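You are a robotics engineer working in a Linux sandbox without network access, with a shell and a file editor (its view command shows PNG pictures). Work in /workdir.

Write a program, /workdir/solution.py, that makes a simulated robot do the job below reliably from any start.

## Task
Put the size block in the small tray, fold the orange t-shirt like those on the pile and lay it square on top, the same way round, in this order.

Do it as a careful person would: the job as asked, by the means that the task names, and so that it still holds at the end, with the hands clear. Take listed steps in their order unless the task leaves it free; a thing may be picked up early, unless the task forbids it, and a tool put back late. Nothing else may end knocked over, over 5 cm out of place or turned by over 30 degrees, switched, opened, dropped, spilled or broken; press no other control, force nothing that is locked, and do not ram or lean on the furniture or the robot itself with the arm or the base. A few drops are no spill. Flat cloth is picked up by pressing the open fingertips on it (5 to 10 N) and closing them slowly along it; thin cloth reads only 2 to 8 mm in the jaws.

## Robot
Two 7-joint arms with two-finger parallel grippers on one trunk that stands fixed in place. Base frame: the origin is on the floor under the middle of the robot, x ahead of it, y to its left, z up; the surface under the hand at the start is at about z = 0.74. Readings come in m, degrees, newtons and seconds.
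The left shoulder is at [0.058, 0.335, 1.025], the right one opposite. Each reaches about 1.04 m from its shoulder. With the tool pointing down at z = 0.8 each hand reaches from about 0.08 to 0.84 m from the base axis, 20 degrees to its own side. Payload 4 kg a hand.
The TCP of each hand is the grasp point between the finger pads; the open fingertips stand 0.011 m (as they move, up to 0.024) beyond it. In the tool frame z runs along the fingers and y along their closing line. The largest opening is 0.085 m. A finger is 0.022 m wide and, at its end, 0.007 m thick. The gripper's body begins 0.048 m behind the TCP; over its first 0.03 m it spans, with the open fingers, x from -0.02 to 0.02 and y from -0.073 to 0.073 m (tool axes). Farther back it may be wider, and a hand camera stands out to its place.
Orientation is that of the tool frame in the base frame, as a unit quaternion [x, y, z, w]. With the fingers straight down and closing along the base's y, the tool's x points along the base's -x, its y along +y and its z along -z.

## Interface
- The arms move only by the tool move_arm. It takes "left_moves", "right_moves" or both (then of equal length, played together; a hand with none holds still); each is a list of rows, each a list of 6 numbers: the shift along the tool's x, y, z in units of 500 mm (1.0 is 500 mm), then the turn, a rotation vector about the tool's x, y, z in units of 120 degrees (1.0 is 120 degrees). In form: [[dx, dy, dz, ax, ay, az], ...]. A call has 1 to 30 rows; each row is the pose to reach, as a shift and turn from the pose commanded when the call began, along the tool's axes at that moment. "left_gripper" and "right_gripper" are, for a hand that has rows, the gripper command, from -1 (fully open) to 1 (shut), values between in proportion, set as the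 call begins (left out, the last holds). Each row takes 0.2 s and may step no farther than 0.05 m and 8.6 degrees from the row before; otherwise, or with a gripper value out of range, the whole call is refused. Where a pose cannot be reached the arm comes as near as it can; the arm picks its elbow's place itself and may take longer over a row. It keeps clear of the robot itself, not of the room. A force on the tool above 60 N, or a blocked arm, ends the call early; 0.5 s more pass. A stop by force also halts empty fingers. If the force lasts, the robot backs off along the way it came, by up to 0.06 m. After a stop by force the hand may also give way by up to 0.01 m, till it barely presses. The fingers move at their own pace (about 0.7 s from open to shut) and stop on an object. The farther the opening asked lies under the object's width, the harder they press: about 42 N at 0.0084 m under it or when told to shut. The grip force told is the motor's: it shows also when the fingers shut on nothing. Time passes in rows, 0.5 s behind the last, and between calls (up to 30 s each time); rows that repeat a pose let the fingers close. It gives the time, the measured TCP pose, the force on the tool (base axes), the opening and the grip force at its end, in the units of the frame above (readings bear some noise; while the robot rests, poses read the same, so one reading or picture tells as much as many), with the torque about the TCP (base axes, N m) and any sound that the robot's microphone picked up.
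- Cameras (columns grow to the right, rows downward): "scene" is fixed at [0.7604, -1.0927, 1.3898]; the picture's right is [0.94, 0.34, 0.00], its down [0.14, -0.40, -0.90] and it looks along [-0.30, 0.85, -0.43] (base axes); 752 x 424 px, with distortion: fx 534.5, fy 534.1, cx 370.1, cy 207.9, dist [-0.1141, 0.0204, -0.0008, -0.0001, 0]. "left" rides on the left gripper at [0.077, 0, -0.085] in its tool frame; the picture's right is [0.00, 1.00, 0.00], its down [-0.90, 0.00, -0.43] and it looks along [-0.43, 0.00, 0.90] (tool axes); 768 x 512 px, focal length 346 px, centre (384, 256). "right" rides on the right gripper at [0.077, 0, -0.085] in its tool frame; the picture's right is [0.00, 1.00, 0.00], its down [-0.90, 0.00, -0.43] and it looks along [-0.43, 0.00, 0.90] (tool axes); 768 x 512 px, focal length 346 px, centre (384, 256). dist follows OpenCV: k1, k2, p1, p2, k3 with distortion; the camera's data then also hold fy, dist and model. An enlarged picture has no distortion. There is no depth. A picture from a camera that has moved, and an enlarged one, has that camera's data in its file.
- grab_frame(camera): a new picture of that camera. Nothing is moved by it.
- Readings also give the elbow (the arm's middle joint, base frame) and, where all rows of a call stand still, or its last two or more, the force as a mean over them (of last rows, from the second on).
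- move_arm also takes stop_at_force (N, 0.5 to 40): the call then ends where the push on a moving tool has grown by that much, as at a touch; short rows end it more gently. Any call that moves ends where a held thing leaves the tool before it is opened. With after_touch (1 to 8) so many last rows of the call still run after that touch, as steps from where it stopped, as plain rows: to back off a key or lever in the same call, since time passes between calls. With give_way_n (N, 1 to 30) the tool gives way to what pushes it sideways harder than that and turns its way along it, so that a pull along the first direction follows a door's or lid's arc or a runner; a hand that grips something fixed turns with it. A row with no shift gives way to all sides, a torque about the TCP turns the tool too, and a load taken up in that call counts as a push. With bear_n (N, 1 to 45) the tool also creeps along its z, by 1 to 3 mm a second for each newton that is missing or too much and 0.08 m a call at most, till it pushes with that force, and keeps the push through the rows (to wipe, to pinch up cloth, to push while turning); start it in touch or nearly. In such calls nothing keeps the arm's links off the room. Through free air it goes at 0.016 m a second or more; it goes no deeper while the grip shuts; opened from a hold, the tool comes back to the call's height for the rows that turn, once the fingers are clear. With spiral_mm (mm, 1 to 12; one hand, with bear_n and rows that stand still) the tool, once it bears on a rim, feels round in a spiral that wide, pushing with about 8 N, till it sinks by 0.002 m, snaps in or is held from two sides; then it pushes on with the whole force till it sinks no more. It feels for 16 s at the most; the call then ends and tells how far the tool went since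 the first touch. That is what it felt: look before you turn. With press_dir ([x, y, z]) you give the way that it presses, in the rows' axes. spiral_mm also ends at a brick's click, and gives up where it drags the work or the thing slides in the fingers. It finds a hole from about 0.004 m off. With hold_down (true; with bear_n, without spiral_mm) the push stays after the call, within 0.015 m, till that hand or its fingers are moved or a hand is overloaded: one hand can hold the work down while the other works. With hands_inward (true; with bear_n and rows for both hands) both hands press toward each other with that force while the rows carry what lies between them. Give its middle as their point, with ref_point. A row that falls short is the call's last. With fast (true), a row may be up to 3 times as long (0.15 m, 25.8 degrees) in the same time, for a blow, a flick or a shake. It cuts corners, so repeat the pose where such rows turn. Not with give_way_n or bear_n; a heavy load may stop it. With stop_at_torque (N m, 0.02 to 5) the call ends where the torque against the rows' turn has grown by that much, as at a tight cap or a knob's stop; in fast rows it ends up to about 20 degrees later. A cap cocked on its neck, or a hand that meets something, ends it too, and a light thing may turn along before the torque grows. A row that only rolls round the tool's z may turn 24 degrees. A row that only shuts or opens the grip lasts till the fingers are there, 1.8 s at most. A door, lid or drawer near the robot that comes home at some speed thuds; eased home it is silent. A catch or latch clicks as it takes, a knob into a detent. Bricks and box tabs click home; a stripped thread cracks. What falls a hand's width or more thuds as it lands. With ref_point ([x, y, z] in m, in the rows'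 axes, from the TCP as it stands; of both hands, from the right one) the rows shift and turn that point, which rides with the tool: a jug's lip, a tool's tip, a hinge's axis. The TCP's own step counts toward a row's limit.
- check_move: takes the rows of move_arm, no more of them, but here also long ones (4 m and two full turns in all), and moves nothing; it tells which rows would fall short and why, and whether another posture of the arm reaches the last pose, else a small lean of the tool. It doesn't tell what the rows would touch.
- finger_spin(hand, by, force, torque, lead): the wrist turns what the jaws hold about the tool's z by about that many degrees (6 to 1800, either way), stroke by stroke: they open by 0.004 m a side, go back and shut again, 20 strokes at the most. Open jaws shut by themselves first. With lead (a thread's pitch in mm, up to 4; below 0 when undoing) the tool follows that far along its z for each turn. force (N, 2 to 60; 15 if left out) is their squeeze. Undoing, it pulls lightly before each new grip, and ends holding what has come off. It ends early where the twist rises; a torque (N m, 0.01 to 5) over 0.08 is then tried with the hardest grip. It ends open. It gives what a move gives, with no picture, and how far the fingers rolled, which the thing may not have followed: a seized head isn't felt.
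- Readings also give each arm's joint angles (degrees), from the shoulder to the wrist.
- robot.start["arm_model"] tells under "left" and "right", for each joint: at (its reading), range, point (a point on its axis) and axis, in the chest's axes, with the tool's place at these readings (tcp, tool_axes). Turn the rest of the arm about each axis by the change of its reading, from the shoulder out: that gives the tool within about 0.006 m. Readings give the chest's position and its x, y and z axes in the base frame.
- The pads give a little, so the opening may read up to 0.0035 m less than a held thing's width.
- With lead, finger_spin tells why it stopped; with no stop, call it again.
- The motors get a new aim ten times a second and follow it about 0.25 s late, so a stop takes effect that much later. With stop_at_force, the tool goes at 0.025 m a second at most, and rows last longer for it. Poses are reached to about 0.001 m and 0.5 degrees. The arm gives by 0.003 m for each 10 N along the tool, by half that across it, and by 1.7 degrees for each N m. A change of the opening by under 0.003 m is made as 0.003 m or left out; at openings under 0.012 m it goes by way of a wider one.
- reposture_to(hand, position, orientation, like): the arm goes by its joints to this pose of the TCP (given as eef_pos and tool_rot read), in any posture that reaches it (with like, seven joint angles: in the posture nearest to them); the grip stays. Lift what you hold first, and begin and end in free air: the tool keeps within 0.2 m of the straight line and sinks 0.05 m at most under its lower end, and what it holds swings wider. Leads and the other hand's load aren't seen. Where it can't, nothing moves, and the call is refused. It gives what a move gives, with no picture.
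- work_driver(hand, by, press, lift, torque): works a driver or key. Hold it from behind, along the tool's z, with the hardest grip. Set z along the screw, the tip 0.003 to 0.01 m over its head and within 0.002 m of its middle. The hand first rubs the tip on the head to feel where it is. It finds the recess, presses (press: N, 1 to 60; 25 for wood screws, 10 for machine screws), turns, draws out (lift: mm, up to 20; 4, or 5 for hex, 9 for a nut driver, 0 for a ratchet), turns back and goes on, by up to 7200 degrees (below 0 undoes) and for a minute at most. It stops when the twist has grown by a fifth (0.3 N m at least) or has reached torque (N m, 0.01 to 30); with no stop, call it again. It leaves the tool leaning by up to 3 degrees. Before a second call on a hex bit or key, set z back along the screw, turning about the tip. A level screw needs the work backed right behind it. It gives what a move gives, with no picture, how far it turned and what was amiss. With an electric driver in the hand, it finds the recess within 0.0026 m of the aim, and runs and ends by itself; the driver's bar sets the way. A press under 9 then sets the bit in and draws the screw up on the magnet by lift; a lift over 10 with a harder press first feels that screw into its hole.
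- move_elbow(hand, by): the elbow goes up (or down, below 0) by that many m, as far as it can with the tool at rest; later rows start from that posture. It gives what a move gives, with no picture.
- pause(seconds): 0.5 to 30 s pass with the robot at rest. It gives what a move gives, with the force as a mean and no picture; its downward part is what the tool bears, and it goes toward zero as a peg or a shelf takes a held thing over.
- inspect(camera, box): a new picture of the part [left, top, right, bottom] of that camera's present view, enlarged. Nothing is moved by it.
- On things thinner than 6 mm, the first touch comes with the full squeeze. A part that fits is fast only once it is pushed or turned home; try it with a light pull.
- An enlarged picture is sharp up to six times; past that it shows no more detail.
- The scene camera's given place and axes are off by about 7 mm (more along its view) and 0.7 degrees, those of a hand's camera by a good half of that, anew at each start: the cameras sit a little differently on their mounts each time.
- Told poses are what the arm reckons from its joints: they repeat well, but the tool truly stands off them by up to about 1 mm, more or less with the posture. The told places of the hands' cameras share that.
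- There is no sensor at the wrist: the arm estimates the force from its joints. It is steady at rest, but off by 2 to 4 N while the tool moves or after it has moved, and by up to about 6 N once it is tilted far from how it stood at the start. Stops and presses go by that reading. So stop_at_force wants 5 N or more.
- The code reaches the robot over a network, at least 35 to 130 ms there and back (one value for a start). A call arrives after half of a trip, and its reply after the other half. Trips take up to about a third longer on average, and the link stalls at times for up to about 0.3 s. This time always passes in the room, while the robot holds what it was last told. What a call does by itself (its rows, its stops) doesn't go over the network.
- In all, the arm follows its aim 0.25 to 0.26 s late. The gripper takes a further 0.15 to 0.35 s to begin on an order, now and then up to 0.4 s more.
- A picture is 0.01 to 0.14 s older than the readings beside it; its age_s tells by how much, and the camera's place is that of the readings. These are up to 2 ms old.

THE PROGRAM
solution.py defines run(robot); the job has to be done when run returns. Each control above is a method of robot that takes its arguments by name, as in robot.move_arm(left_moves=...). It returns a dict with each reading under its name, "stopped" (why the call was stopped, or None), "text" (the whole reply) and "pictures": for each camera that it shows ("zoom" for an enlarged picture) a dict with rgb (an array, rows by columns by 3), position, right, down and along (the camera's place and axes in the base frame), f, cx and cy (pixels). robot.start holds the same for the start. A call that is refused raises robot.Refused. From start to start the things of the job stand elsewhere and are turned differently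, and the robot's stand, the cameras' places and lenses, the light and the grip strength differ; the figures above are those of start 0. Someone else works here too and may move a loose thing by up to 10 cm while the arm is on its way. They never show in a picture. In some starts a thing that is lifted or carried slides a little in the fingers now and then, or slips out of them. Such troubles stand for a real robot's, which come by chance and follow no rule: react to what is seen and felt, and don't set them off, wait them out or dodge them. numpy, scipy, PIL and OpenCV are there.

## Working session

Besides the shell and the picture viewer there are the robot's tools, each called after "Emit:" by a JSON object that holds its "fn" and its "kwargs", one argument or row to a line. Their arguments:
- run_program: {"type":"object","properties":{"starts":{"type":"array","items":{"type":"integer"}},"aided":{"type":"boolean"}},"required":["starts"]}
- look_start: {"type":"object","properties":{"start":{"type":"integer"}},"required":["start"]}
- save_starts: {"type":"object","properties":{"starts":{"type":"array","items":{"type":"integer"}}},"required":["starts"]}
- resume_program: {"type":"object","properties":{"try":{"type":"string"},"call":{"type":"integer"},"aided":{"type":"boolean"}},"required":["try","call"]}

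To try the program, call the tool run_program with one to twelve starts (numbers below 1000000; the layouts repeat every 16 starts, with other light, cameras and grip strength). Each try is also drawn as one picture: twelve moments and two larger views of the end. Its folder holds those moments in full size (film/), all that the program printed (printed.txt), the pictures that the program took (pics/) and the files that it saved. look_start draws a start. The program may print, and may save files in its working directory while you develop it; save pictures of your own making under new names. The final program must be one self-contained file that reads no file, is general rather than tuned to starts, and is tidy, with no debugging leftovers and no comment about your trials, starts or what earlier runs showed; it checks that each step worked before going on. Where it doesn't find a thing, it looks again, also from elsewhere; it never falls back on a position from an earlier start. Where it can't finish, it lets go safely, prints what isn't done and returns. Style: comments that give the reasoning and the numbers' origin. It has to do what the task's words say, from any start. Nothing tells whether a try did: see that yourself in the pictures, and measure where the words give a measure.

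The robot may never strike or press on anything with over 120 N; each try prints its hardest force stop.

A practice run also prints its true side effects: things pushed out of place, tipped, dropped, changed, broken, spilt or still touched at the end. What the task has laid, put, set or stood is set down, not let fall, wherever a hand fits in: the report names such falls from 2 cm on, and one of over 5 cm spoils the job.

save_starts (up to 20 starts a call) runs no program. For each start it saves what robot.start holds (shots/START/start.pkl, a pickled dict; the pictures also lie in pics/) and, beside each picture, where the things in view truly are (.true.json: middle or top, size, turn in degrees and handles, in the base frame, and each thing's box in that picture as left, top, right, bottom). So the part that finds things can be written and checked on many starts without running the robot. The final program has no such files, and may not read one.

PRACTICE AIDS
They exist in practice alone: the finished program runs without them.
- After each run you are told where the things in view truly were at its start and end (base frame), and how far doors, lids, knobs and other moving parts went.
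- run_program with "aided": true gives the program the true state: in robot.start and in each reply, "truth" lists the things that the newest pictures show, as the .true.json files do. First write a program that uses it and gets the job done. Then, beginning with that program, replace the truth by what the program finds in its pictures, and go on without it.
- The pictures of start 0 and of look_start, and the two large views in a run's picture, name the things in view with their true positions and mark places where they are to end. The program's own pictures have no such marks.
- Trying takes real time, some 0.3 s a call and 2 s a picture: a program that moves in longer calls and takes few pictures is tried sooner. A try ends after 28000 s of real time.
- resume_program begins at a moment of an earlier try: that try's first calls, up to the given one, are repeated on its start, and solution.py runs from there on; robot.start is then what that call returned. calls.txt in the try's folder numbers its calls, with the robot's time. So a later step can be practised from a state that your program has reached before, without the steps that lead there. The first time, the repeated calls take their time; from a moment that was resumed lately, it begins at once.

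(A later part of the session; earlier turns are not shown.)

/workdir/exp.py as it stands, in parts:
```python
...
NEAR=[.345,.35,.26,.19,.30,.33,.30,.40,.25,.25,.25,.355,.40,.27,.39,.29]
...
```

```bash
cd /workdir && ls && cat base.py exp.py geo.py mont.py show.py ik.py && cat solution.py
```

```text
base.py
exp.py
geo.py
ik.py
mont.py
pics
runs
shots
show.py
solution.py
start0
v
import time
import numpy as np
import cv2
from scipy.spatial.transform import Rotation as Rot

DOWN = np.diag([-1.0, 1.0, -1.0])
def down(yaw=0.0, lean=0.0, roll=0.0):
    """yaw about base z; lean>0 tips the fingers forward (+x at yaw 0)"""
    return Rot.from_euler('z', yaw, degrees=True).as_matrix() @ Rot.from_euler('y', -lean, degrees=True).as_matrix() @ Rot.from_euler('x', roll, degrees=True).as_matrix() @ DOWN
def opening(w): return float(np.clip(1 - 2 * w / 0.085, -1, 1))

class Arms:
    def __init__(s, robot):
        s.r = robot; s.last = robot.start; s.t0=time.time()
    def pos(s, h): return np.array(s.last[h + '_eef_pos'], float)
    def rot(s, h): return Rot.from_quat(s.last[h + '_tool_rot']).as_matrix()
    def width(s,h): return s.last[h+'_width']
    def take(s, rep):
        s.last = rep; return rep
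    def go(s, left=None, right=None, step=0.045, turn=8.0, grip=None, hold=0, **kw):
        paths = {h: p for h, p in (('left', left), ('right', right)) if p is not None}
        n = len(next(iter(paths.values())))
        cur = {h: (s.pos(h), s.rot(h)) for h in paths}
        poses = {h: [] for h in paths}
        for i in range(n):
            tgt = {}
            k = 1
            for h in paths:
                p, R = paths[h][i]
                p = cur[h][0] if p is None else np.array(p, float)
                R = cur[h][1] if R is None else R
                rv = Rot.from_matrix(cur[h][1].T @ R).as_rotvec()
                tgt[h] = (p, R, rv)
                k = max(k, int(np.ceil(np.linalg.norm(p - cur[h][0]) / step)), int(np.ceil(np.degrees(np.linalg.norm(rv)) / turn)))
            for h in paths:
                p, R, rv = tgt[h]
                for j in range(1, k + 1):
                    poses[h].append((cur[h][0] + (p - cur[h][0]) * j / k, cur[h][1] @ Rot.from_rotvec(rv * j / k).as_matrix()))
                cur[h] = (p, R)
        for h in paths: poses[h] += [poses[h][-1]] * hold
        N = len(next(iter(poses.values())))
        for a in range(0, N, 30):
            args = dict(kw)
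            for h in paths:
                p0, R0 = s.pos(h), s.rot(h)
                args[h + '_moves'] = [list(map(float, np.r_[R0.T @ (p - p0) / 0.5, np.degrees(Rot.from_matrix(R0.T @ R).as_rotvec()) / 120])) for p, R in poses[h][a:a + 30]]
                if grip and h in grip and a == 0: args[h + '_gripper'] = grip[h]
            s.take(s.r.move_arm(**args))
            if s.last['stopped']: break
        return s.last
    def one(s, h, *path, grip=None, **kw):
        return s.go(**{h: list(path)}, grip=None if grip is None else {h: grip}, **kw)
    def grip(s, h, g, rows=1, **kw):
        return s.take(s.r.move_arm(**{h + '_moves': [[0.0] * 6] * rows, h + '_gripper': g}, **kw))
    def say(s, tag):
        l = s.last
        print(tag, 'clock', l['clock'], 'wall %.0f' % (time.time() - s.t0), 'stop', l['stopped'], *[(h[0], l[h + '_eef_pos'], l[h + '_force'], l[h + '_width']) for h in ('left', 'right')], flush=True)
def tool(head=0.0, lean=0.0, pitch=0.0):
    return Rot.from_euler('y', -pitch, degrees=True).as_matrix() @ down(head + 180, -lean)
CAM=np.array([0.077,0,-0.085])
SIDE={'left':1,'right':-1}
OTHER={'left':'right','right':'left'}
def side(h,lean=80): return down(90*SIDE[h],-lean)
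def thing(rep,name='orange t-shirt'):
    for t in rep['truth']:
        if t['name']==name: return t
BLOCKS=[(0.549,-0.363),(0.522,-0.317),(0.434,-0.326),(0.498,-0.567),(0.534,-0.341),(0.57,-0.514),(0.57,-0.316),(0.661,-0.444),(0.461,-0.421),(0.515,-0.54),(0.568,-0.42),(0.563,-0.338),(0.591,-0.412),(0.531,-0.399),(0.687,-0.393),(0.629,-0.484)]
NEAR=[.345,.35,.26,.19,.30,.33,.30,.40,.25,.25,.25,.355,.40,.27,.39,.29]
def layout(robot):
    b=thing(robot.start,'size block')['centre'][:2]
    return int(np.linalg.norm(np.array(BLOCKS)-b,axis=1).argmin())
import numpy as np, cv2, json, pickle
def loadpic(fn):
    d=json.load(open(fn[:-4]+'.json'))
    d={k:(np.array(v) if isinstance(v,list) else v) for k,v in d.items()}
    d['rgb']=cv2.imread(fn)[:,:,::-1].copy(); return d
def project(pic,P):
    P=np.asarray(P,float); d=P-pic['position']
    z=d@pic['along']; x=d@pic['right']/z; y=d@pic['down']/z
    if 'dist' in pic and pic['dist'] is not None:
        k1,k2,p1,p2,k3=pic['dist']; r2=x*x+y*y; g=1+k1*r2+k2*r2*r2+k3*r2**3
        x,y=x*g+2*p1*x*y+p2*(r2+2*x*x), y*g+p1*(r2+2*y*y)+2*p2*x*y
    return np.stack([pic['cx']+pic['f']*x,pic['cy']+pic.get('fy',pic['f'])*y],-1),z
def ortho(pic,z=0.742,xr=(0.1,1.1),yr=(-0.9,0.7),res=0.002):
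    xs=np.arange(xr[1],xr[0],-res); ys=np.arange(yr[1],yr[0],-res)
    X,Y=np.meshgrid(xs,ys,indexing='ij'); uv,d=project(pic,np.stack([X,Y,np.full_like(X,z)],-1))
    uv[d<0.02]=-10
    return cv2.remap(pic['rgb'],uv[...,0].astype('f4'),uv[...,1].astype('f4'),cv2.INTER_LINEAR)
import sys,cv2,numpy as np
def mont(files,out,cols,w=None,labels=None):
    ims=[]
    for i,f in enumerate(files):
        im=cv2.imread(f) if isinstance(f,str) else f.copy()
        if w: im=cv2.resize(im,(w,int(im.shape[0]*w/im.shape[1])),interpolation=cv2.INTER_AREA)
        lab=labels[i] if labels else (f[-28:] if isinstance(f,str) else str(i))
        cv2.putText(im,lab,(4,14),0,0.45,(0,0,0),3);cv2.putText(im,lab,(4,14),0,0.45,(0,255,255),1)
        ims.append(im)
    H=max(i.shape[0] for i in ims);W=max(i.shape[1] for i in ims)
    rows=(len(ims)+cols-1)//cols
    M=np.zeros((rows*H,cols*W,3),np.uint8)
    for i,im in enumerate(ims):
        M[i//cols*H:i//cols*H+im.shape[0],i%cols*W:i%cols*W+im.shape[1]]=im
    cv2.imwrite(out,M)
if __name__=='__main__':
    mont(sys.argv[4:],sys.argv[1],int(sys.argv[2]),int(sys.argv[3]))
import sys,glob
from geo import *; from mont import mont
def last(d,cam,k=-1): return sorted(glob.glob(f'{d}/pics/*_{cam}.png'))[k]
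import numpy as np,pickle
from scipy.spatial.transform import Rotation as Rot
M=pickle.load(open('/workdir/shots/0/start.pkl','rb'))['arm_model']
CH=np.array([0,0,1.0249])
def fk(h,q):
    m=M[h]; R=np.eye(3); t=np.zeros(3); pts=[];ax=[]
    for i in range(7):
        p=R@np.array(m['point'][i])+t; a=R@np.array(m['axis'][i]); a/=np.linalg.norm(a)
        pts.append(p+CH);ax.append(a)
        D=Rot.from_rotvec(a*np.radians(q[i]-m['at'][i])).as_matrix()
        R=D@R; t=D@(t-p)+p
    return R@np.array(m['tcp'])+t+CH, R@np.array(m['tool_axes']).T, np.array(pts), np.array(ax)
def ik(h,q,p,R,n=60):
    q=np.array(q,float); lim=np.array(M[h]['range'])
    for it in range(n):
        P,Q,pts,ax=fk(h,q)
        e=np.r_[p-P,0.3*Rot.from_matrix(R@Q.T).as_rotvec()]
        if np.linalg.norm(e)<3e-4: break
        J=np.vstack([np.cross(ax,P-pts).T,0.3*ax.T])
        w=np.ones(7)
        for k in range(3):
            Jw=J*w; dq=np.degrees(w*(Jw.T@np.linalg.solve(Jw@Jw.T+1e-4*np.eye(6),e)))
            bad=((q+dq>lim[:,1])|(q+dq<lim[:,0]))&(w>0)
            if not bad.any(): break
            w[bad]=0
        dq*=min(1,10/np.abs(dq).max()); q=np.clip(q+dq,lim[:,0],lim[:,1])
    return q,np.linalg.norm(e)
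def follow(h,q,path,verbose=True):
    for p,R in path:
        P,Q,_,_=fk(h,q); rv=Rot.from_matrix(Q.T@R).as_rotvec(); p=np.array(p,float); worst=0
        for s in np.linspace(0,1,21)[1:]:
            q,e=ik(h,q,P+(p-P)*s,Q@Rot.from_rotvec(rv*s).as_matrix()); worst=max(worst,e)
        if verbose: print(h,np.round(p,2),np.round(q),'err %.3f worst %.3f'%(e,worst),'elbow',np.round(fk(h,q)[2][3],2))
    return q
import time
import numpy as np
import cv2
from scipy.spatial.transform import Rotation as Rot

DOWN = np.diag([-1.0, 1.0, -1.0])
def down(yaw=0.0, lean=0.0, roll=0.0):
    """yaw about base z; lean>0 tips the fingers forward (+x at yaw 0)"""
    return Rot.from_euler('z', yaw, degrees=True).as_matrix() @ Rot.from_euler('y', -lean, degrees=True).as_matrix() @ Rot.from_euler('x', roll, degrees=True).as_matrix() @ DOWN
def opening(w): return float(np.clip(1 - 2 * w / 0.085, -1, 1))

class Arms:
    def __init__(s, robot):
        s.r = robot; s.last = robot.start; s.t0=time.time()
    def pos(s, h): return np.array(s.last[h + '_eef_pos'], float)
    def rot(s, h): return Rot.from_quat(s.last[h + '_tool_rot']).as_matrix()
    def width(s,h): return s.last[h+'_width']
    def take(s, rep):
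        s.last = rep; return rep
    def go(s, left=None, right=None, step=0.045, turn=8.0, grip=None, hold=0, **kw):
        paths = {h: p for h, p in (('left', left), ('right', right)) if p is not None}
        n = len(next(iter(paths.values())))
        cur = {h: (s.pos(h), s.rot(h)) for h in paths}
        poses = {h: [] for h in paths}
        for i in range(n):
            tgt = {}
            k = 1
            for h in paths:
                p, R = paths[h][i]
                p = cur[h][0] if p is None else np.array(p, float)
                R = cur[h][1] if R is None else R
                rv = Rot.from_matrix(cur[h][1].T @ R).as_rotvec()
                tgt[h] = (p, R, rv)
                k = max(k, int(np.ceil(np.linalg.norm(p - cur[h][0]) / step)), int(np.ceil(np.degrees(np.linalg.norm(rv)) / turn)))
            for h in paths:
                p, R, rv = tgt[h]
                for j in range(1, k + 1):
                    poses[h].append((cur[h][0] + (p - cur[h][0]) * j / k, cur[h][1] @ Rot.from_rotvec(rv * j / k).as_matrix()))
                cur[h] = (p, R)
        for h in paths: poses[h] += [poses[h][-1]] * hold
        N = len(next(iter(poses.values())))
        for a in range(0, N, 30):
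            args = dict(kw)
            for h in paths:
                p0, R0 = s.pos(h), s.rot(h)
                args[h + '_moves'] = [list(map(float, np.r_[R0.T @ (p - p0) / 0.5, np.degrees(Rot.from_matrix(R0.T @ R).as_rotvec()) / 120])) for p, R in poses[h][a:a + 30]]
                if grip and h in grip and a == 0: args[h + '_gripper'] = grip[h]
            s.take(s.r.move_arm(**args))
            if s.last['stopped']: break
        return s.last
    def one(s, h, *path, grip=None, **kw):
        return s.go(**{h: list(path)}, grip=None if grip is None else {h: grip}, **kw)
    def grip(s, h, g, rows=1, **kw):
        return s.take(s.r.move_arm(**{h + '_moves': [[0.0] * 6] * rows, h + '_gripper': g}, **kw))
    def say(s, tag):
        l = s.last
        print(tag, 'clock', l['clock'], 'wall %.0f' % (time.time() - s.t0), 'stop', l['stopped'], *[(h[0], l[h + '_eef_pos'], l[h + '_force'], l[h + '_width']) for h in ('left', 'right')], flush=True)
def tool(head=0.0, lean=0.0, pitch=0.0):
    return Rot.from_euler('y', -pitch, degrees=True).as_matrix() @ down(head + 180, -lean)
CAM=np.array([0.077,0,-0.085])
SIDE={'left':1,'right':-1}
OTHER={'left':'right','right':'left'}
def side(h,lean=80): return down(90*SIDE[h],-lean)
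def thing(rep,name='orange t-shirt'):
    for t in rep['truth']:
        if t['name']==name: return t
BLOCKS=[(0.549,-0.363),(0.522,-0.317),(0.434,-0.326),(0.498,-0.567),(0.534,-0.341),(0.57,-0.514),(0.57,-0.316),(0.661,-0.444),(0.461,-0.421),(0.515,-0.54),(0.568,-0.42),(0.563,-0.338),(0.591,-0.412),(0.531,-0.399),(0.687,-0.393),(0.629,-0.484)]
NEAR=[.345,.35,.26,.19,.30,.33,.30,.40,.25,.25,.25,.355,.40,.27,.39,.29]
def layout(robot):
    b=thing(robot.start,'size block')['centre'][:2]
    return int(np.linalg.norm(np.array(BLOCKS)-b,axis=1).argmin())
F=dict(step=0.12,turn=22,fast=True)
def run(robot):
    import sys; out=sys.stdout; sys.stdout=open('log.txt','w')
    A = Arms(robot); lay=layout(robot)
    xn=NEAR[lay]; b=np.array(thing(robot.start,'size block')['centre']); tr=np.array(thing(robot.start,'small tray')['centre']); yc=(b[1]+0.13+tr[1]-0.06)/2
    def at(c,R): return (np.array(c)-R@CAM,R)
    R=tool(0,20)
    A.go(left=[((0.42,0.28,1.15),down(90)),at((0.42,0.22,1.38),R)],right=[((0.42,-0.28,1.15),down(-90)),at((0.42,-0.28,1.38),R)],**F); A.say('s1'); print(A.last['text'])
    robot.grab_frame(camera='left');robot.grab_frame(camera='right')
    A.go(left=[at((xn+0.15,yc+0.15,1.33),R)],right=[at((xn+0.15,yc-0.15,1.33),R)],grip={'left':opening(0.04),'right':opening(0.04)},**F); A.say('s2'); print(A.last['text'])
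    robot.grab_frame(camera='left');robot.grab_frame(camera='right')
    R=tool(0,15)
    A.go(left=[at((tr[0],tr[1],1.08),R)],right=[at((b[0]+0.02,b[1],1.18),R)],grip={'left':-1,'right':-1},**F); A.say('s3'); print(A.last['text'])
    robot.grab_frame(camera='left');robot.grab_frame(camera='right')
    robot.inspect(camera='right',box=[184,50,584,317])
    A.go(right=[at((b[0]+0.02,b[1]+0.1,1.05),R)],**F); A.say('s4')
    robot.grab_frame(camera='right')
    if lay in (0,1,2,3):
        RL,RR=[(tool(0,0),tool(0,0)),(tool(-90,25),tool(90,25)),(tool(0,30),tool(0,30)),(tool(-45,30),tool(45,30))][lay]
        A.go(left=[((0.55,0.2,0.95),RL)],right=[((0.55,-0.2,0.95),RR)],grip={'left':1,'right':1},**F); A.say('a'); print(A.last['text'])
        for w in (0.22,0.18,0.14,0.10,0.06):
            A.go(left=[((0.55,w/2,0.95),RL)],right=[((0.55,-w/2,0.95),RR)]); A.say('close %s'%w); print(A.last['text'][:200])
        robot.grab_frame(camera='scene')
    if lay in (4,5,7,12):
        p=np.array({4:(0.66,-0.22),5:(0.71,-0.43),7:(0.79,-0.35),12:(0.76,-0.38)}[lay])
        A.go(right=[((0.45,-0.6,1.05),tool(0,10))],left=[((0.6,0.0,0.98),tool(-30,50))],**F)
        d=p-[0.058,0.335]; hd=np.degrees(np.arctan2(d[1],d[0]))
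        A.go(left=[((p[0]-0.1,p[1]+0.05,0.95),tool(hd,65)),((p[0],p[1],0.86),tool(hd,65))],grip={'left':1}); A.say('far'); print(A.last['text'])
        robot.grab_frame(camera='scene')
        r=robot.check_move(left_moves=[[0,0,0.1,0,0,0],[0,0,0.4,0,0,0]]); print(r)
        A.go(left=[(A.pos('left')+0.1*A.rot('left')[:,2]+[0,0,0.06],None)]); A.say('short'); print(A.last['text'])
        A.go(left=[((0.6,0.0,0.98),tool(-30,50))]); A.say('back'); print(A.last['text'])
    if lay in (6,8,9,10):
        h='left'; p=np.array([0.62,0.2]) if lay!=6 else np.array([0.7,0.2])
        for w,lean in ((0.085,0),(0.04,0),(0.04,20),(0.04,40)):
            A.one(h,((p[0],p[1],0.80),tool(0,lean)),grip=opening(w),hold=3)
            A.one(h,((p[0],p[1],0.74),tool(0,lean)),stop_at_force=6); A.say('touch %s %s'%(w,lean))
            A.grip(h,1.0,bear_n=7); A.say('   shut'); print(A.last['text'][:300])
    sys.stdout.close(); sys.stdout=out
```

View /workdir/start0/pics/000_scene.png

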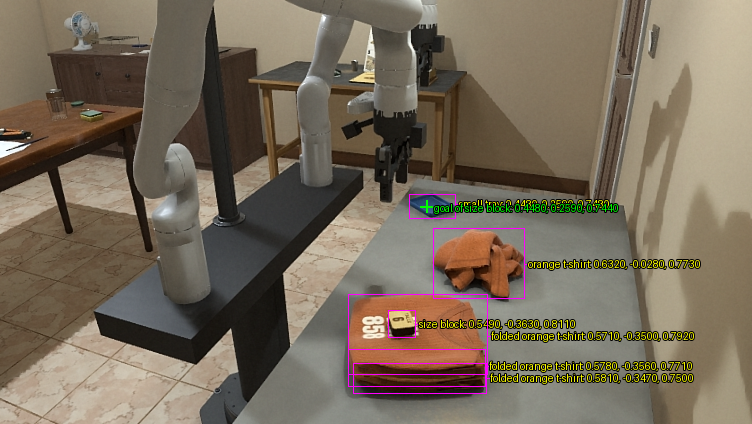

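```bash
cd /workdir && ls runs runs/006_start0/pics runs/005_start15/pics runs/005_start2/pics | head -150; python mont.py v/a.png 3 600 $(ls runs/006_start0/pics/*.png | grep -v scene | sed -n 3,11p); python - <<'E'
import pickle,json
for s in range(16):
    d=pickle.load(open(f'shots/{s}/start.pkl','rb'))
    print(s,d['left_eef_pos'],d['left_joint angles'],d['right_eef_pos'],d['right_joint angles'])
print(d.keys()); print(d['text']); print(d['arm_model']['left']['range'])
E
```

```text
runs:
002_start1
003_start0
004_start1
004_start2
004_start4
004_start6
005_start0
005_start1
005_start10
005_start12
005_start13
005_start15
005_start2
005_start4
005_start5
005_start6
005_start7
005_start8
006_start0
006_start1
006_start12
006_start14
006_start2
006_start3
006_start4
006_start5
006_start6
006_start7
006_start9

runs/005_start15/pics:
000_left.json
000_left.png
000_right.json
000_right.png
000_scene.json
000_scene.png
007_right.json
007_right.png
010_right.json
010_right.png
017_left.json
017_left.png
019_left.json
019_left.png
024_scene.json
024_scene.png
025_left.json
025_left.png
026_right.json
026_right.png
031_left.json
031_left.png
032_right.json
032_right.png
033_scene.json
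033_scene.png
034_zoom.json
034_zoom.png
035_zoom.json
035_zoom.png

runs/005_start2/pics:
000_left.json
000_left.png
000_right.json
000_right.png
000_scene.json
000_scene.png
007_right.json
007_right.png
009_right.json
009_right.png
017_left.json
017_left.png
019_left.json
019_left.png
024_scene.json
024_scene.png
025_left.json
025_left.png
026_right.json
026_right.png
031_left.json
031_left.png
032_right.json
032_right.png
033_scene.json
033_scene.png
034_zoom.json
034_zoom.png
035_zoom.json
035_zoom.png

runs/006_start0/pics:
000_left.json
000_left.png
000_right.json
000_right.png
000_scene.json
000_scene.png
002_left.json
002_left.png
003_right.json
003_right.png
006_left.json
006_left.png
007_right.json
007_right.png
009_left.json
009_left.png
010_right.json
010_right.png
011_zoom.json
011_zoom.png
013_right.json
013_right.png
021_scene.json
021_scene.png
0 [0.4273, 0.17, 1.1077] [-16.9, 20.2, -58.5, 80.3, 17.1, 88.8, 139.6] [0.4916, -0.2312, 1.0111] [-19.4, 27.8, -49.8, 87.2, 21.6, 75.1, 147.4]
1 [0.4944, 0.2259, 1.0184] [-18.8, 28.2, -50.5, 85.4, 22.0, 76.7, 146.6] [0.5123, -0.1807, 1.0218] [-9.2, 30.9, -45.9, 79.1, 22.0, 79.1, 143.3]
2 [0.498, 0.2159, 1.0209] [-16.4, 28.6, -49.2, 83.8, 21.8, 77.5, 146.0] [0.4457, -0.1127, 1.0924] [13.5, 19.6, -23.3, 75.8, 7.6, 86.2, 143.9]
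3 [0.376, -0.0002, 1.0128] [41.2, 22.3, -7.2, 85.0, 2.9, 73.1, 131.2] [0.4565, -0.4294, 1.1113] [33.1, 21.1, 70.4, 81.1, -19.9, 91.5, -144.5]
4 [0.5112, 0.1838, 1.0465] [-8.0, 29.0, -43.4, 76.0, 19.6, 82.5, 145.7] [0.4283, -0.1664, 1.1113] [-2.2, 15.2, -35.3, 79.7, 8.8, 87.7, 147.7]
5 [0.541, 0.0489, 1.1108] [24.8, 36.9, -14.1, 43.3, 8.5, 100.5, 145.4] [0.473, -0.4114, 1.0179] [24.2, 21.0, 50.2, 92.8, -16.8, 74.0, -151.2]
6 [0.5083, 0.1929, 1.0133] [-13.5, 31.9, -51.1, 81.6, 24.8, 78.2, 141.7] [0.4852, -0.245, 1.0736] [-28.8, 30.0, -67.1, 79.8, 27.4, 87.7, 143.6]
7 [0.5265, 0.1361, 1.0062] [0.6, 33.7, -38.9, 75.1, 20.9, 78.2, 141.0] [0.2748, -0.6039, 1.0917] [-52.7, 5.0, -0.6, 92.9, 0.0, 82.1, -127.9]
8 [0.4318, 0.159, 1.0743] [-2.1, 17.0, -36.4, 84.6, 10.1, 81.7, 145.4] [0.505, -0.2932, 1.0379] [-32.2, 31.1, -61.1, 82.7, 27.1, 82.0, 150.9]
9 [0.3744, 0.0361, 1.026] [24.5, 20.0, -25.9, 88.0, 8.9, 74.0, 128.5] [0.4575, -0.4691, 1.0481] [19.7, 20.9, 56.0, 88.8, -17.5, 79.6, -142.3]
10 [0.5192, 0.1607, 1.0393] [-3.2, 30.7, -40.8, 73.9, 19.7, 82.4, 144.0] [0.4547, -0.2976, 1.0869] [-43.9, 28.3, -77.6, 84.4, 27.6, 89.1, 147.5]
11 [0.4278, 0.1675, 1.0653] [-5.5, 16.7, -39.2, 87.2, 10.6, 79.8, 145.6] [0.4125, -0.2041, 1.1099] [-32.4, 21.9, -75.5, 84.3, 21.3, 89.8, 137.9]
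12 [0.4478, 0.1051, 1.0437] [8.5, 22.9, -32.3, 82.0, 12.2, 78.7, 138.8] [0.534, -0.329, 1.0063] [-35.9, 39.3, -66.4, 81.4, 35.8, 82.2, 149.8]
13 [0.4417, 0.1278, 1.0456] [1.0, 21.9, -39.2, 84.7, 13.9, 78.4, 139.1] [0.416, -0.1955, 1.1027] [-21.2, 15.8, -55.4, 84.7, 13.0, 86.2, 146.0]
14 [0.4517, 0.0871, 1.0514] [18.5, 22.5, -20.0, 78.7, 7.6, 80.0, 141.6] [0.2738, -0.6014, 1.0902] [-54.6, 4.7, -2.8, 93.4, 0.2, 81.9, -128.2]
15 [0.5043, 0.2039, 1.0147] [-12.5, 28.9, -45.1, 83.2, 20.6, 76.3, 145.9] [0.4962, -0.2228, 1.0664] [-22.9, 30.9, -63.0, 78.0, 27.3, 87.0, 142.0]
dict_keys(['stopped', 'text', 'clock', 'left_eef_pos', 'left_tool_rot', 'left_force', 'left_moment', 'left_width', 'left_gripper_force', 'left_joint angles', 'left_elbow', 'right_eef_pos', 'right_tool_rot', 'right_force', 'right_moment', 'right_width', 'right_gripper_force', 'right_joint angles', 'right_elbow', 'chest position', 'chest axes', 'pictures', 'arm_model'])
clock: 0.0
left_eef_pos: [0.5043, 0.2039, 1.0147]
left_tool_rot: [-0.002, 1.0, -0.002, 0.001]
left_force: [0.0, 0.0, 0.0]
left_moment: [0.0, 0.0, 0.0]
left_width: 0.0851
left_gripper_force: 0.1
left_joint angles: [-12.5, 28.9, -45.1, 83.2, 20.6, 76.3, 145.9]
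left_elbow: [0.2529, 0.3802, 1.3951]
right_eef_pos: [0.4962, -0.2228, 1.0664]
right_tool_rot: [0.001, 1.0, 0.0, 0.001]
right_force: [0.0, 0.0, 0.0]
right_moment: [0.0, 0.0, 0.0]
right_width: 0.0851
right_gripper_force: 0.1
right_joint angles: [-22.9, 30.9, -63.0, 78.0, 27.3, 87.0, 142.0]
right_elbow: [0.2511, -0.4201, 1.389]
chest position: [-0.0001, -0.0001, 1.0249]
chest axes: [[1.0, 0.0004, 0.0], [-0.0004, 1.0, 0.0], [0.0, 0.0, 1.0]]
[[-175.0, 175.0], [-126.0, 126.0], [-175.0, 175.0], [2.0, 145.0], [-175.0, 175.0], [-117.0, 117.0], [-175.0, 175.0]]
```

View /workdir/v/a.png

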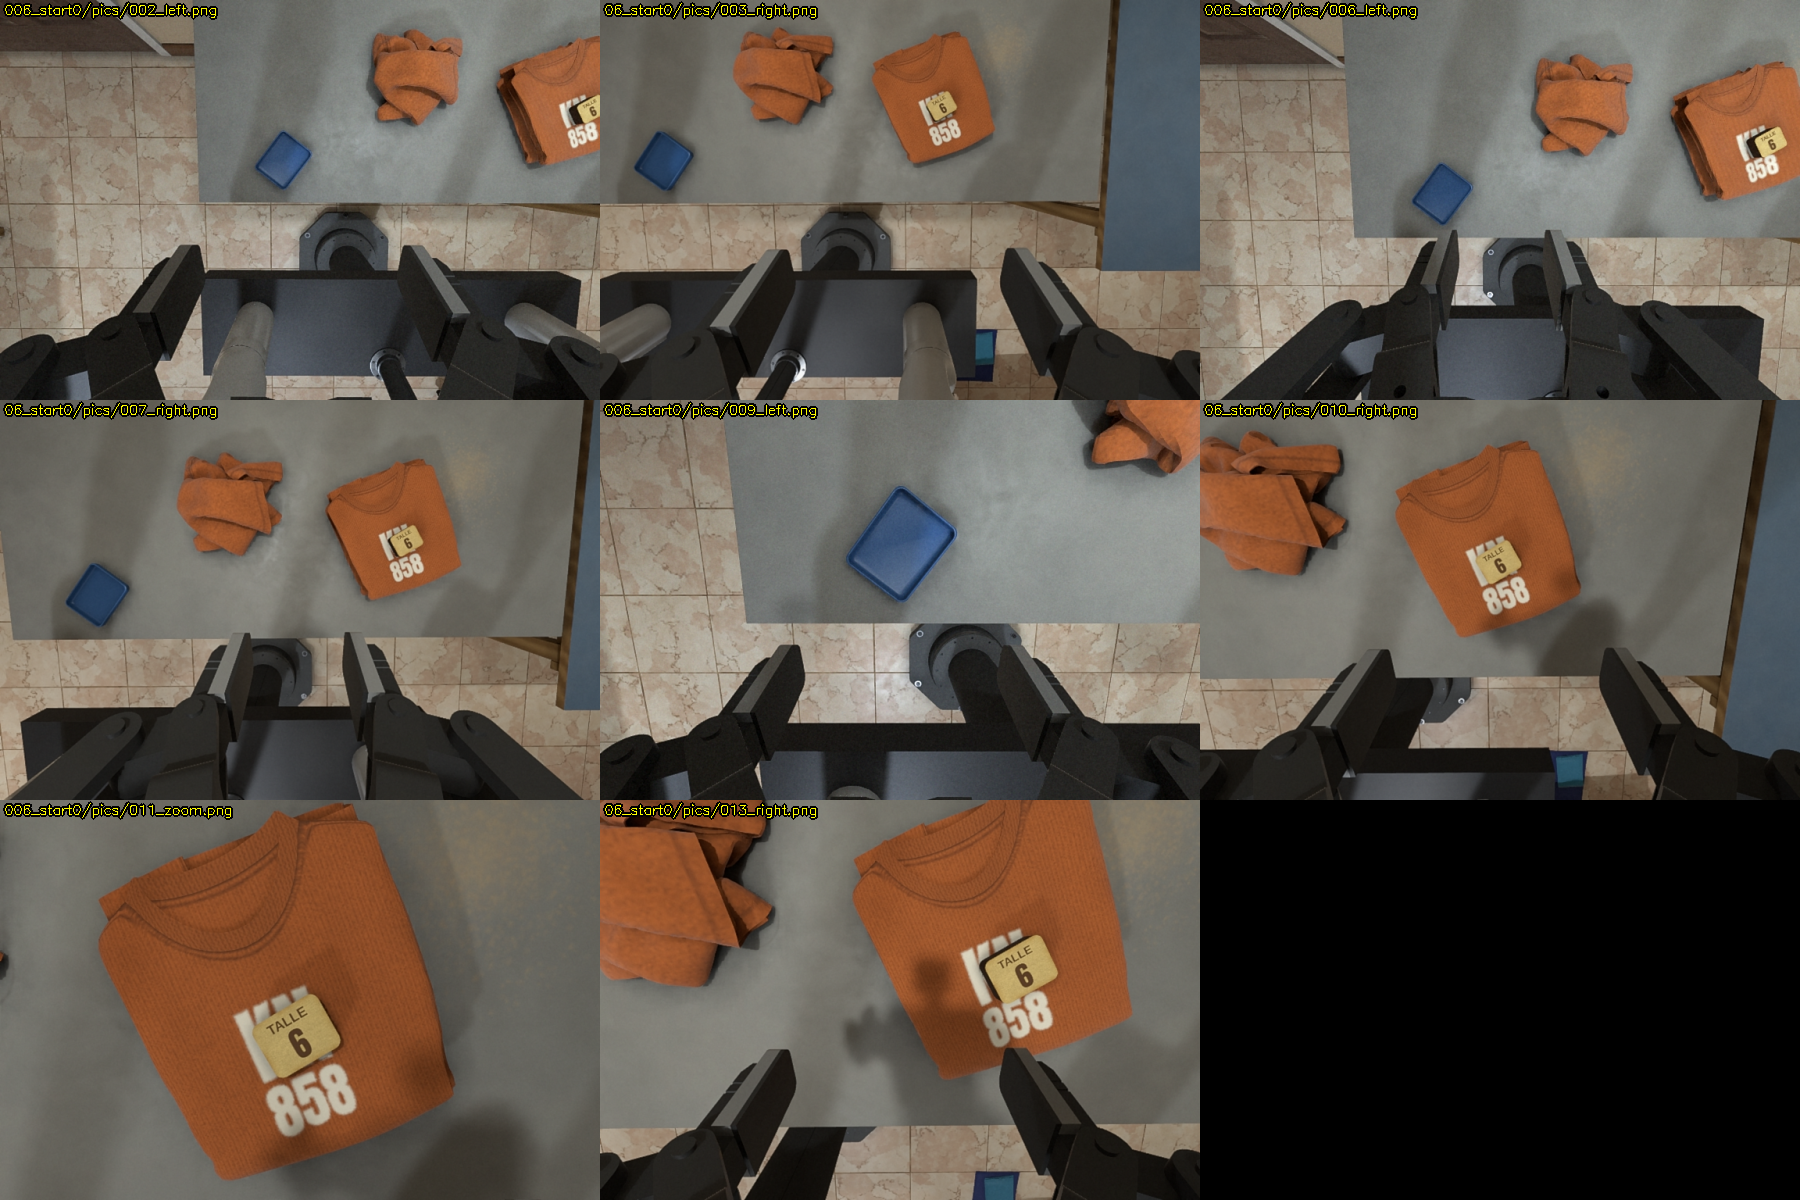

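```bash
cd /workdir && python mont.py v/a.png 3 620 runs/005_start2/pics/024_scene.png runs/005_start2/pics/031_left.png runs/005_start2/pics/032_right.png runs/005_start15/pics/024_scene.png runs/005_start15/pics/031_left.png runs/005_start15/pics/032_right.png $(ls runs/005_start13/pics/*_scene.png | sed -n 2p) $(ls runs/005_start13/pics/*_left.png | tail -1) $(ls runs/005_start13/pics/*_right.png | tail -1); cat runs/005_start15/calls.txt | cut -c1-150
```

```text
1 2.4 s move_arm
2 4.2 s move_arm
3 5.4 s move_arm
4 7.7 s move_arm
5 10.3 s move_arm
6 10.4 s grab_frame
7 11.2 s move_arm
8 11.3 s grab_frame
9 13.0 s move_arm
10 16.4 s move_arm
11 18.5 s move_arm
12 21.7 s move_arm
13 21.8 s grab_frame
14 22.6 s move_arm
15 22.7 s grab_frame
16 24.3 s move_arm
17 26.1 s move_arm
18 29.2 s move_arm
19 29.3 s grab_frame
20 29.4 s grab_frame
21 29.5 s grab_frame
22 35.6 s move_arm
23 38.0 s move_arm
24 39.8 s move_arm
25 39.9 s grab_frame
26 40.0 s grab_frame
27 40.1 s grab_frame
28 40.1 s inspect
29 40.2 s inspect
```

View /workdir/v/a.png

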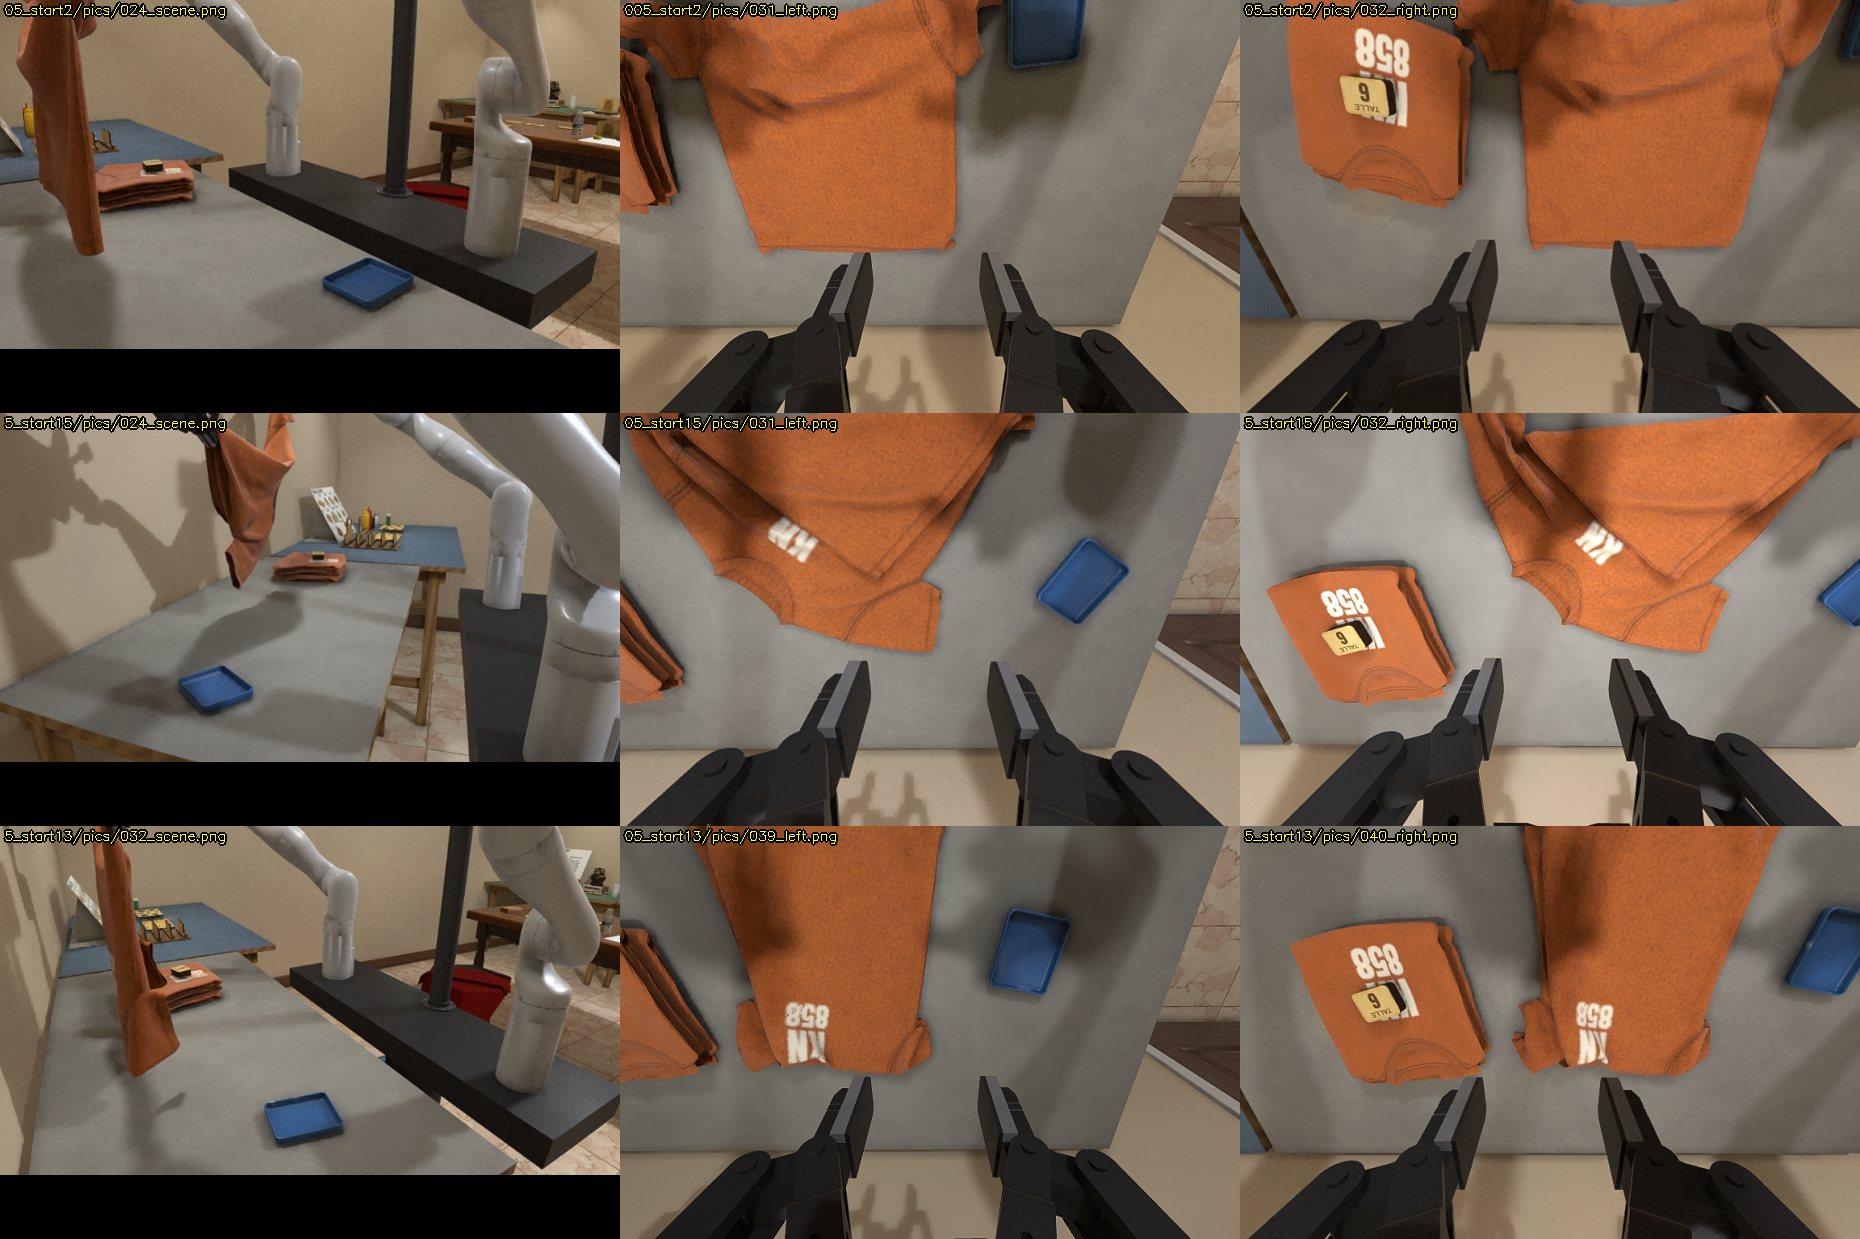

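```bash
cd /workdir && cat shots/0/pics/000_scene.true.json | head -c 1500; echo; cat > space.py <<'E'
import numpy as np,json,glob,cv2
from exp import NEAR
def things(s):
    T={}
    for f in glob.glob(f'shots/{s}/pics/*.true.json'):
        d=json.load(open(f)); d=d['things'] if isinstance(d,dict) else d
        for t in d:
            k=t['name']
            if k.startswith('folded'):
                if k in T and T[k]['centre'][2]>t['centre'][2]: continue
            T[k]=t
    return T
E
python - <<'E'
import numpy as np
exec(open('/workdir/space.py').read().replace('from exp import NEAR',''))
for s in range(16):
    T=things(s); print(s,{k[:8]:(np.round(v['centre'][:2],2).tolist(),v.get('yaw',v.get('turn'))) for k,v in T.items()})
E
```

```text
{"time_s": 0.0, "things": [{"name": "size block", "centre": [0.549, -0.363, 0.811], "size": [0.05, 0.04, 0.018], "yaw": -60.0, "tilt": 0, "foot_top_z": [0.802, 0.82], "box": [388, 310, 415, 337]}, {"name": "tee dish", "top": [0.448, 0.259, 0.744], "size": [0.104, 0.084], "yaw": -38.0}, {"name": "orange t-shirt", "centre": [0.632, -0.028, 0.773], "corners": [[0.571, -0.11, 0.776], [0.711, -0.133, 0.752], [0.729, 0.049, 0.742], [0.542, 0.044, 0.749]], "top_z": 0.831, "own_corners": [[0.619, -0.078, 0.775], [0.604, -0.059, 0.741], [0.629, 0.012, 0.741], [0.687, -0.135, 0.751]], "lies_open": 0.17, "neck": [0.695, -0.018, 0.742], "box": [433, 228, 524, 298]}, {"name": "folded orange t-shirt", "centre": [0.571, -0.35, 0.792], "size": [0.215, 0.244, 0.021], "yaw": -68.0, "tilt": 0, "foot_top_z": [0.781, 0.802], "box": [348, 294, 487, 374]}, {"name": "folded orange t-shirt", "centre": [0.578, -0.356, 0.771], "size": [0.215, 0.244, 0.021], "yaw": -67.0, "tilt": 0, "foot_top_z": [0.759, 0.783], "box": [348, 349, 485, 386]}, {"name":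 "folded orange t-shirt", "centre": [0.581, -0.347, 0.75], "size": [0.215, 0.244, 0.021], "yaw": -70.0, "tilt": 0, "foot_top_z": [0.738, 0.762], "box": [353, 363, 486, 393]}, {"name": "small tray", "centre": [0.448, 0.259, 0.748], "size": [0.11, 0.09, 0.016], "yaw": -38.0, "tilt": 0, "foot_top_z": [0.74, 0.756], "box": [409, 194, 455, 218]}]}Traceback (most recent call last):
  File "<stdin>", line 4, in <module>
KeyError: 'centre'
```

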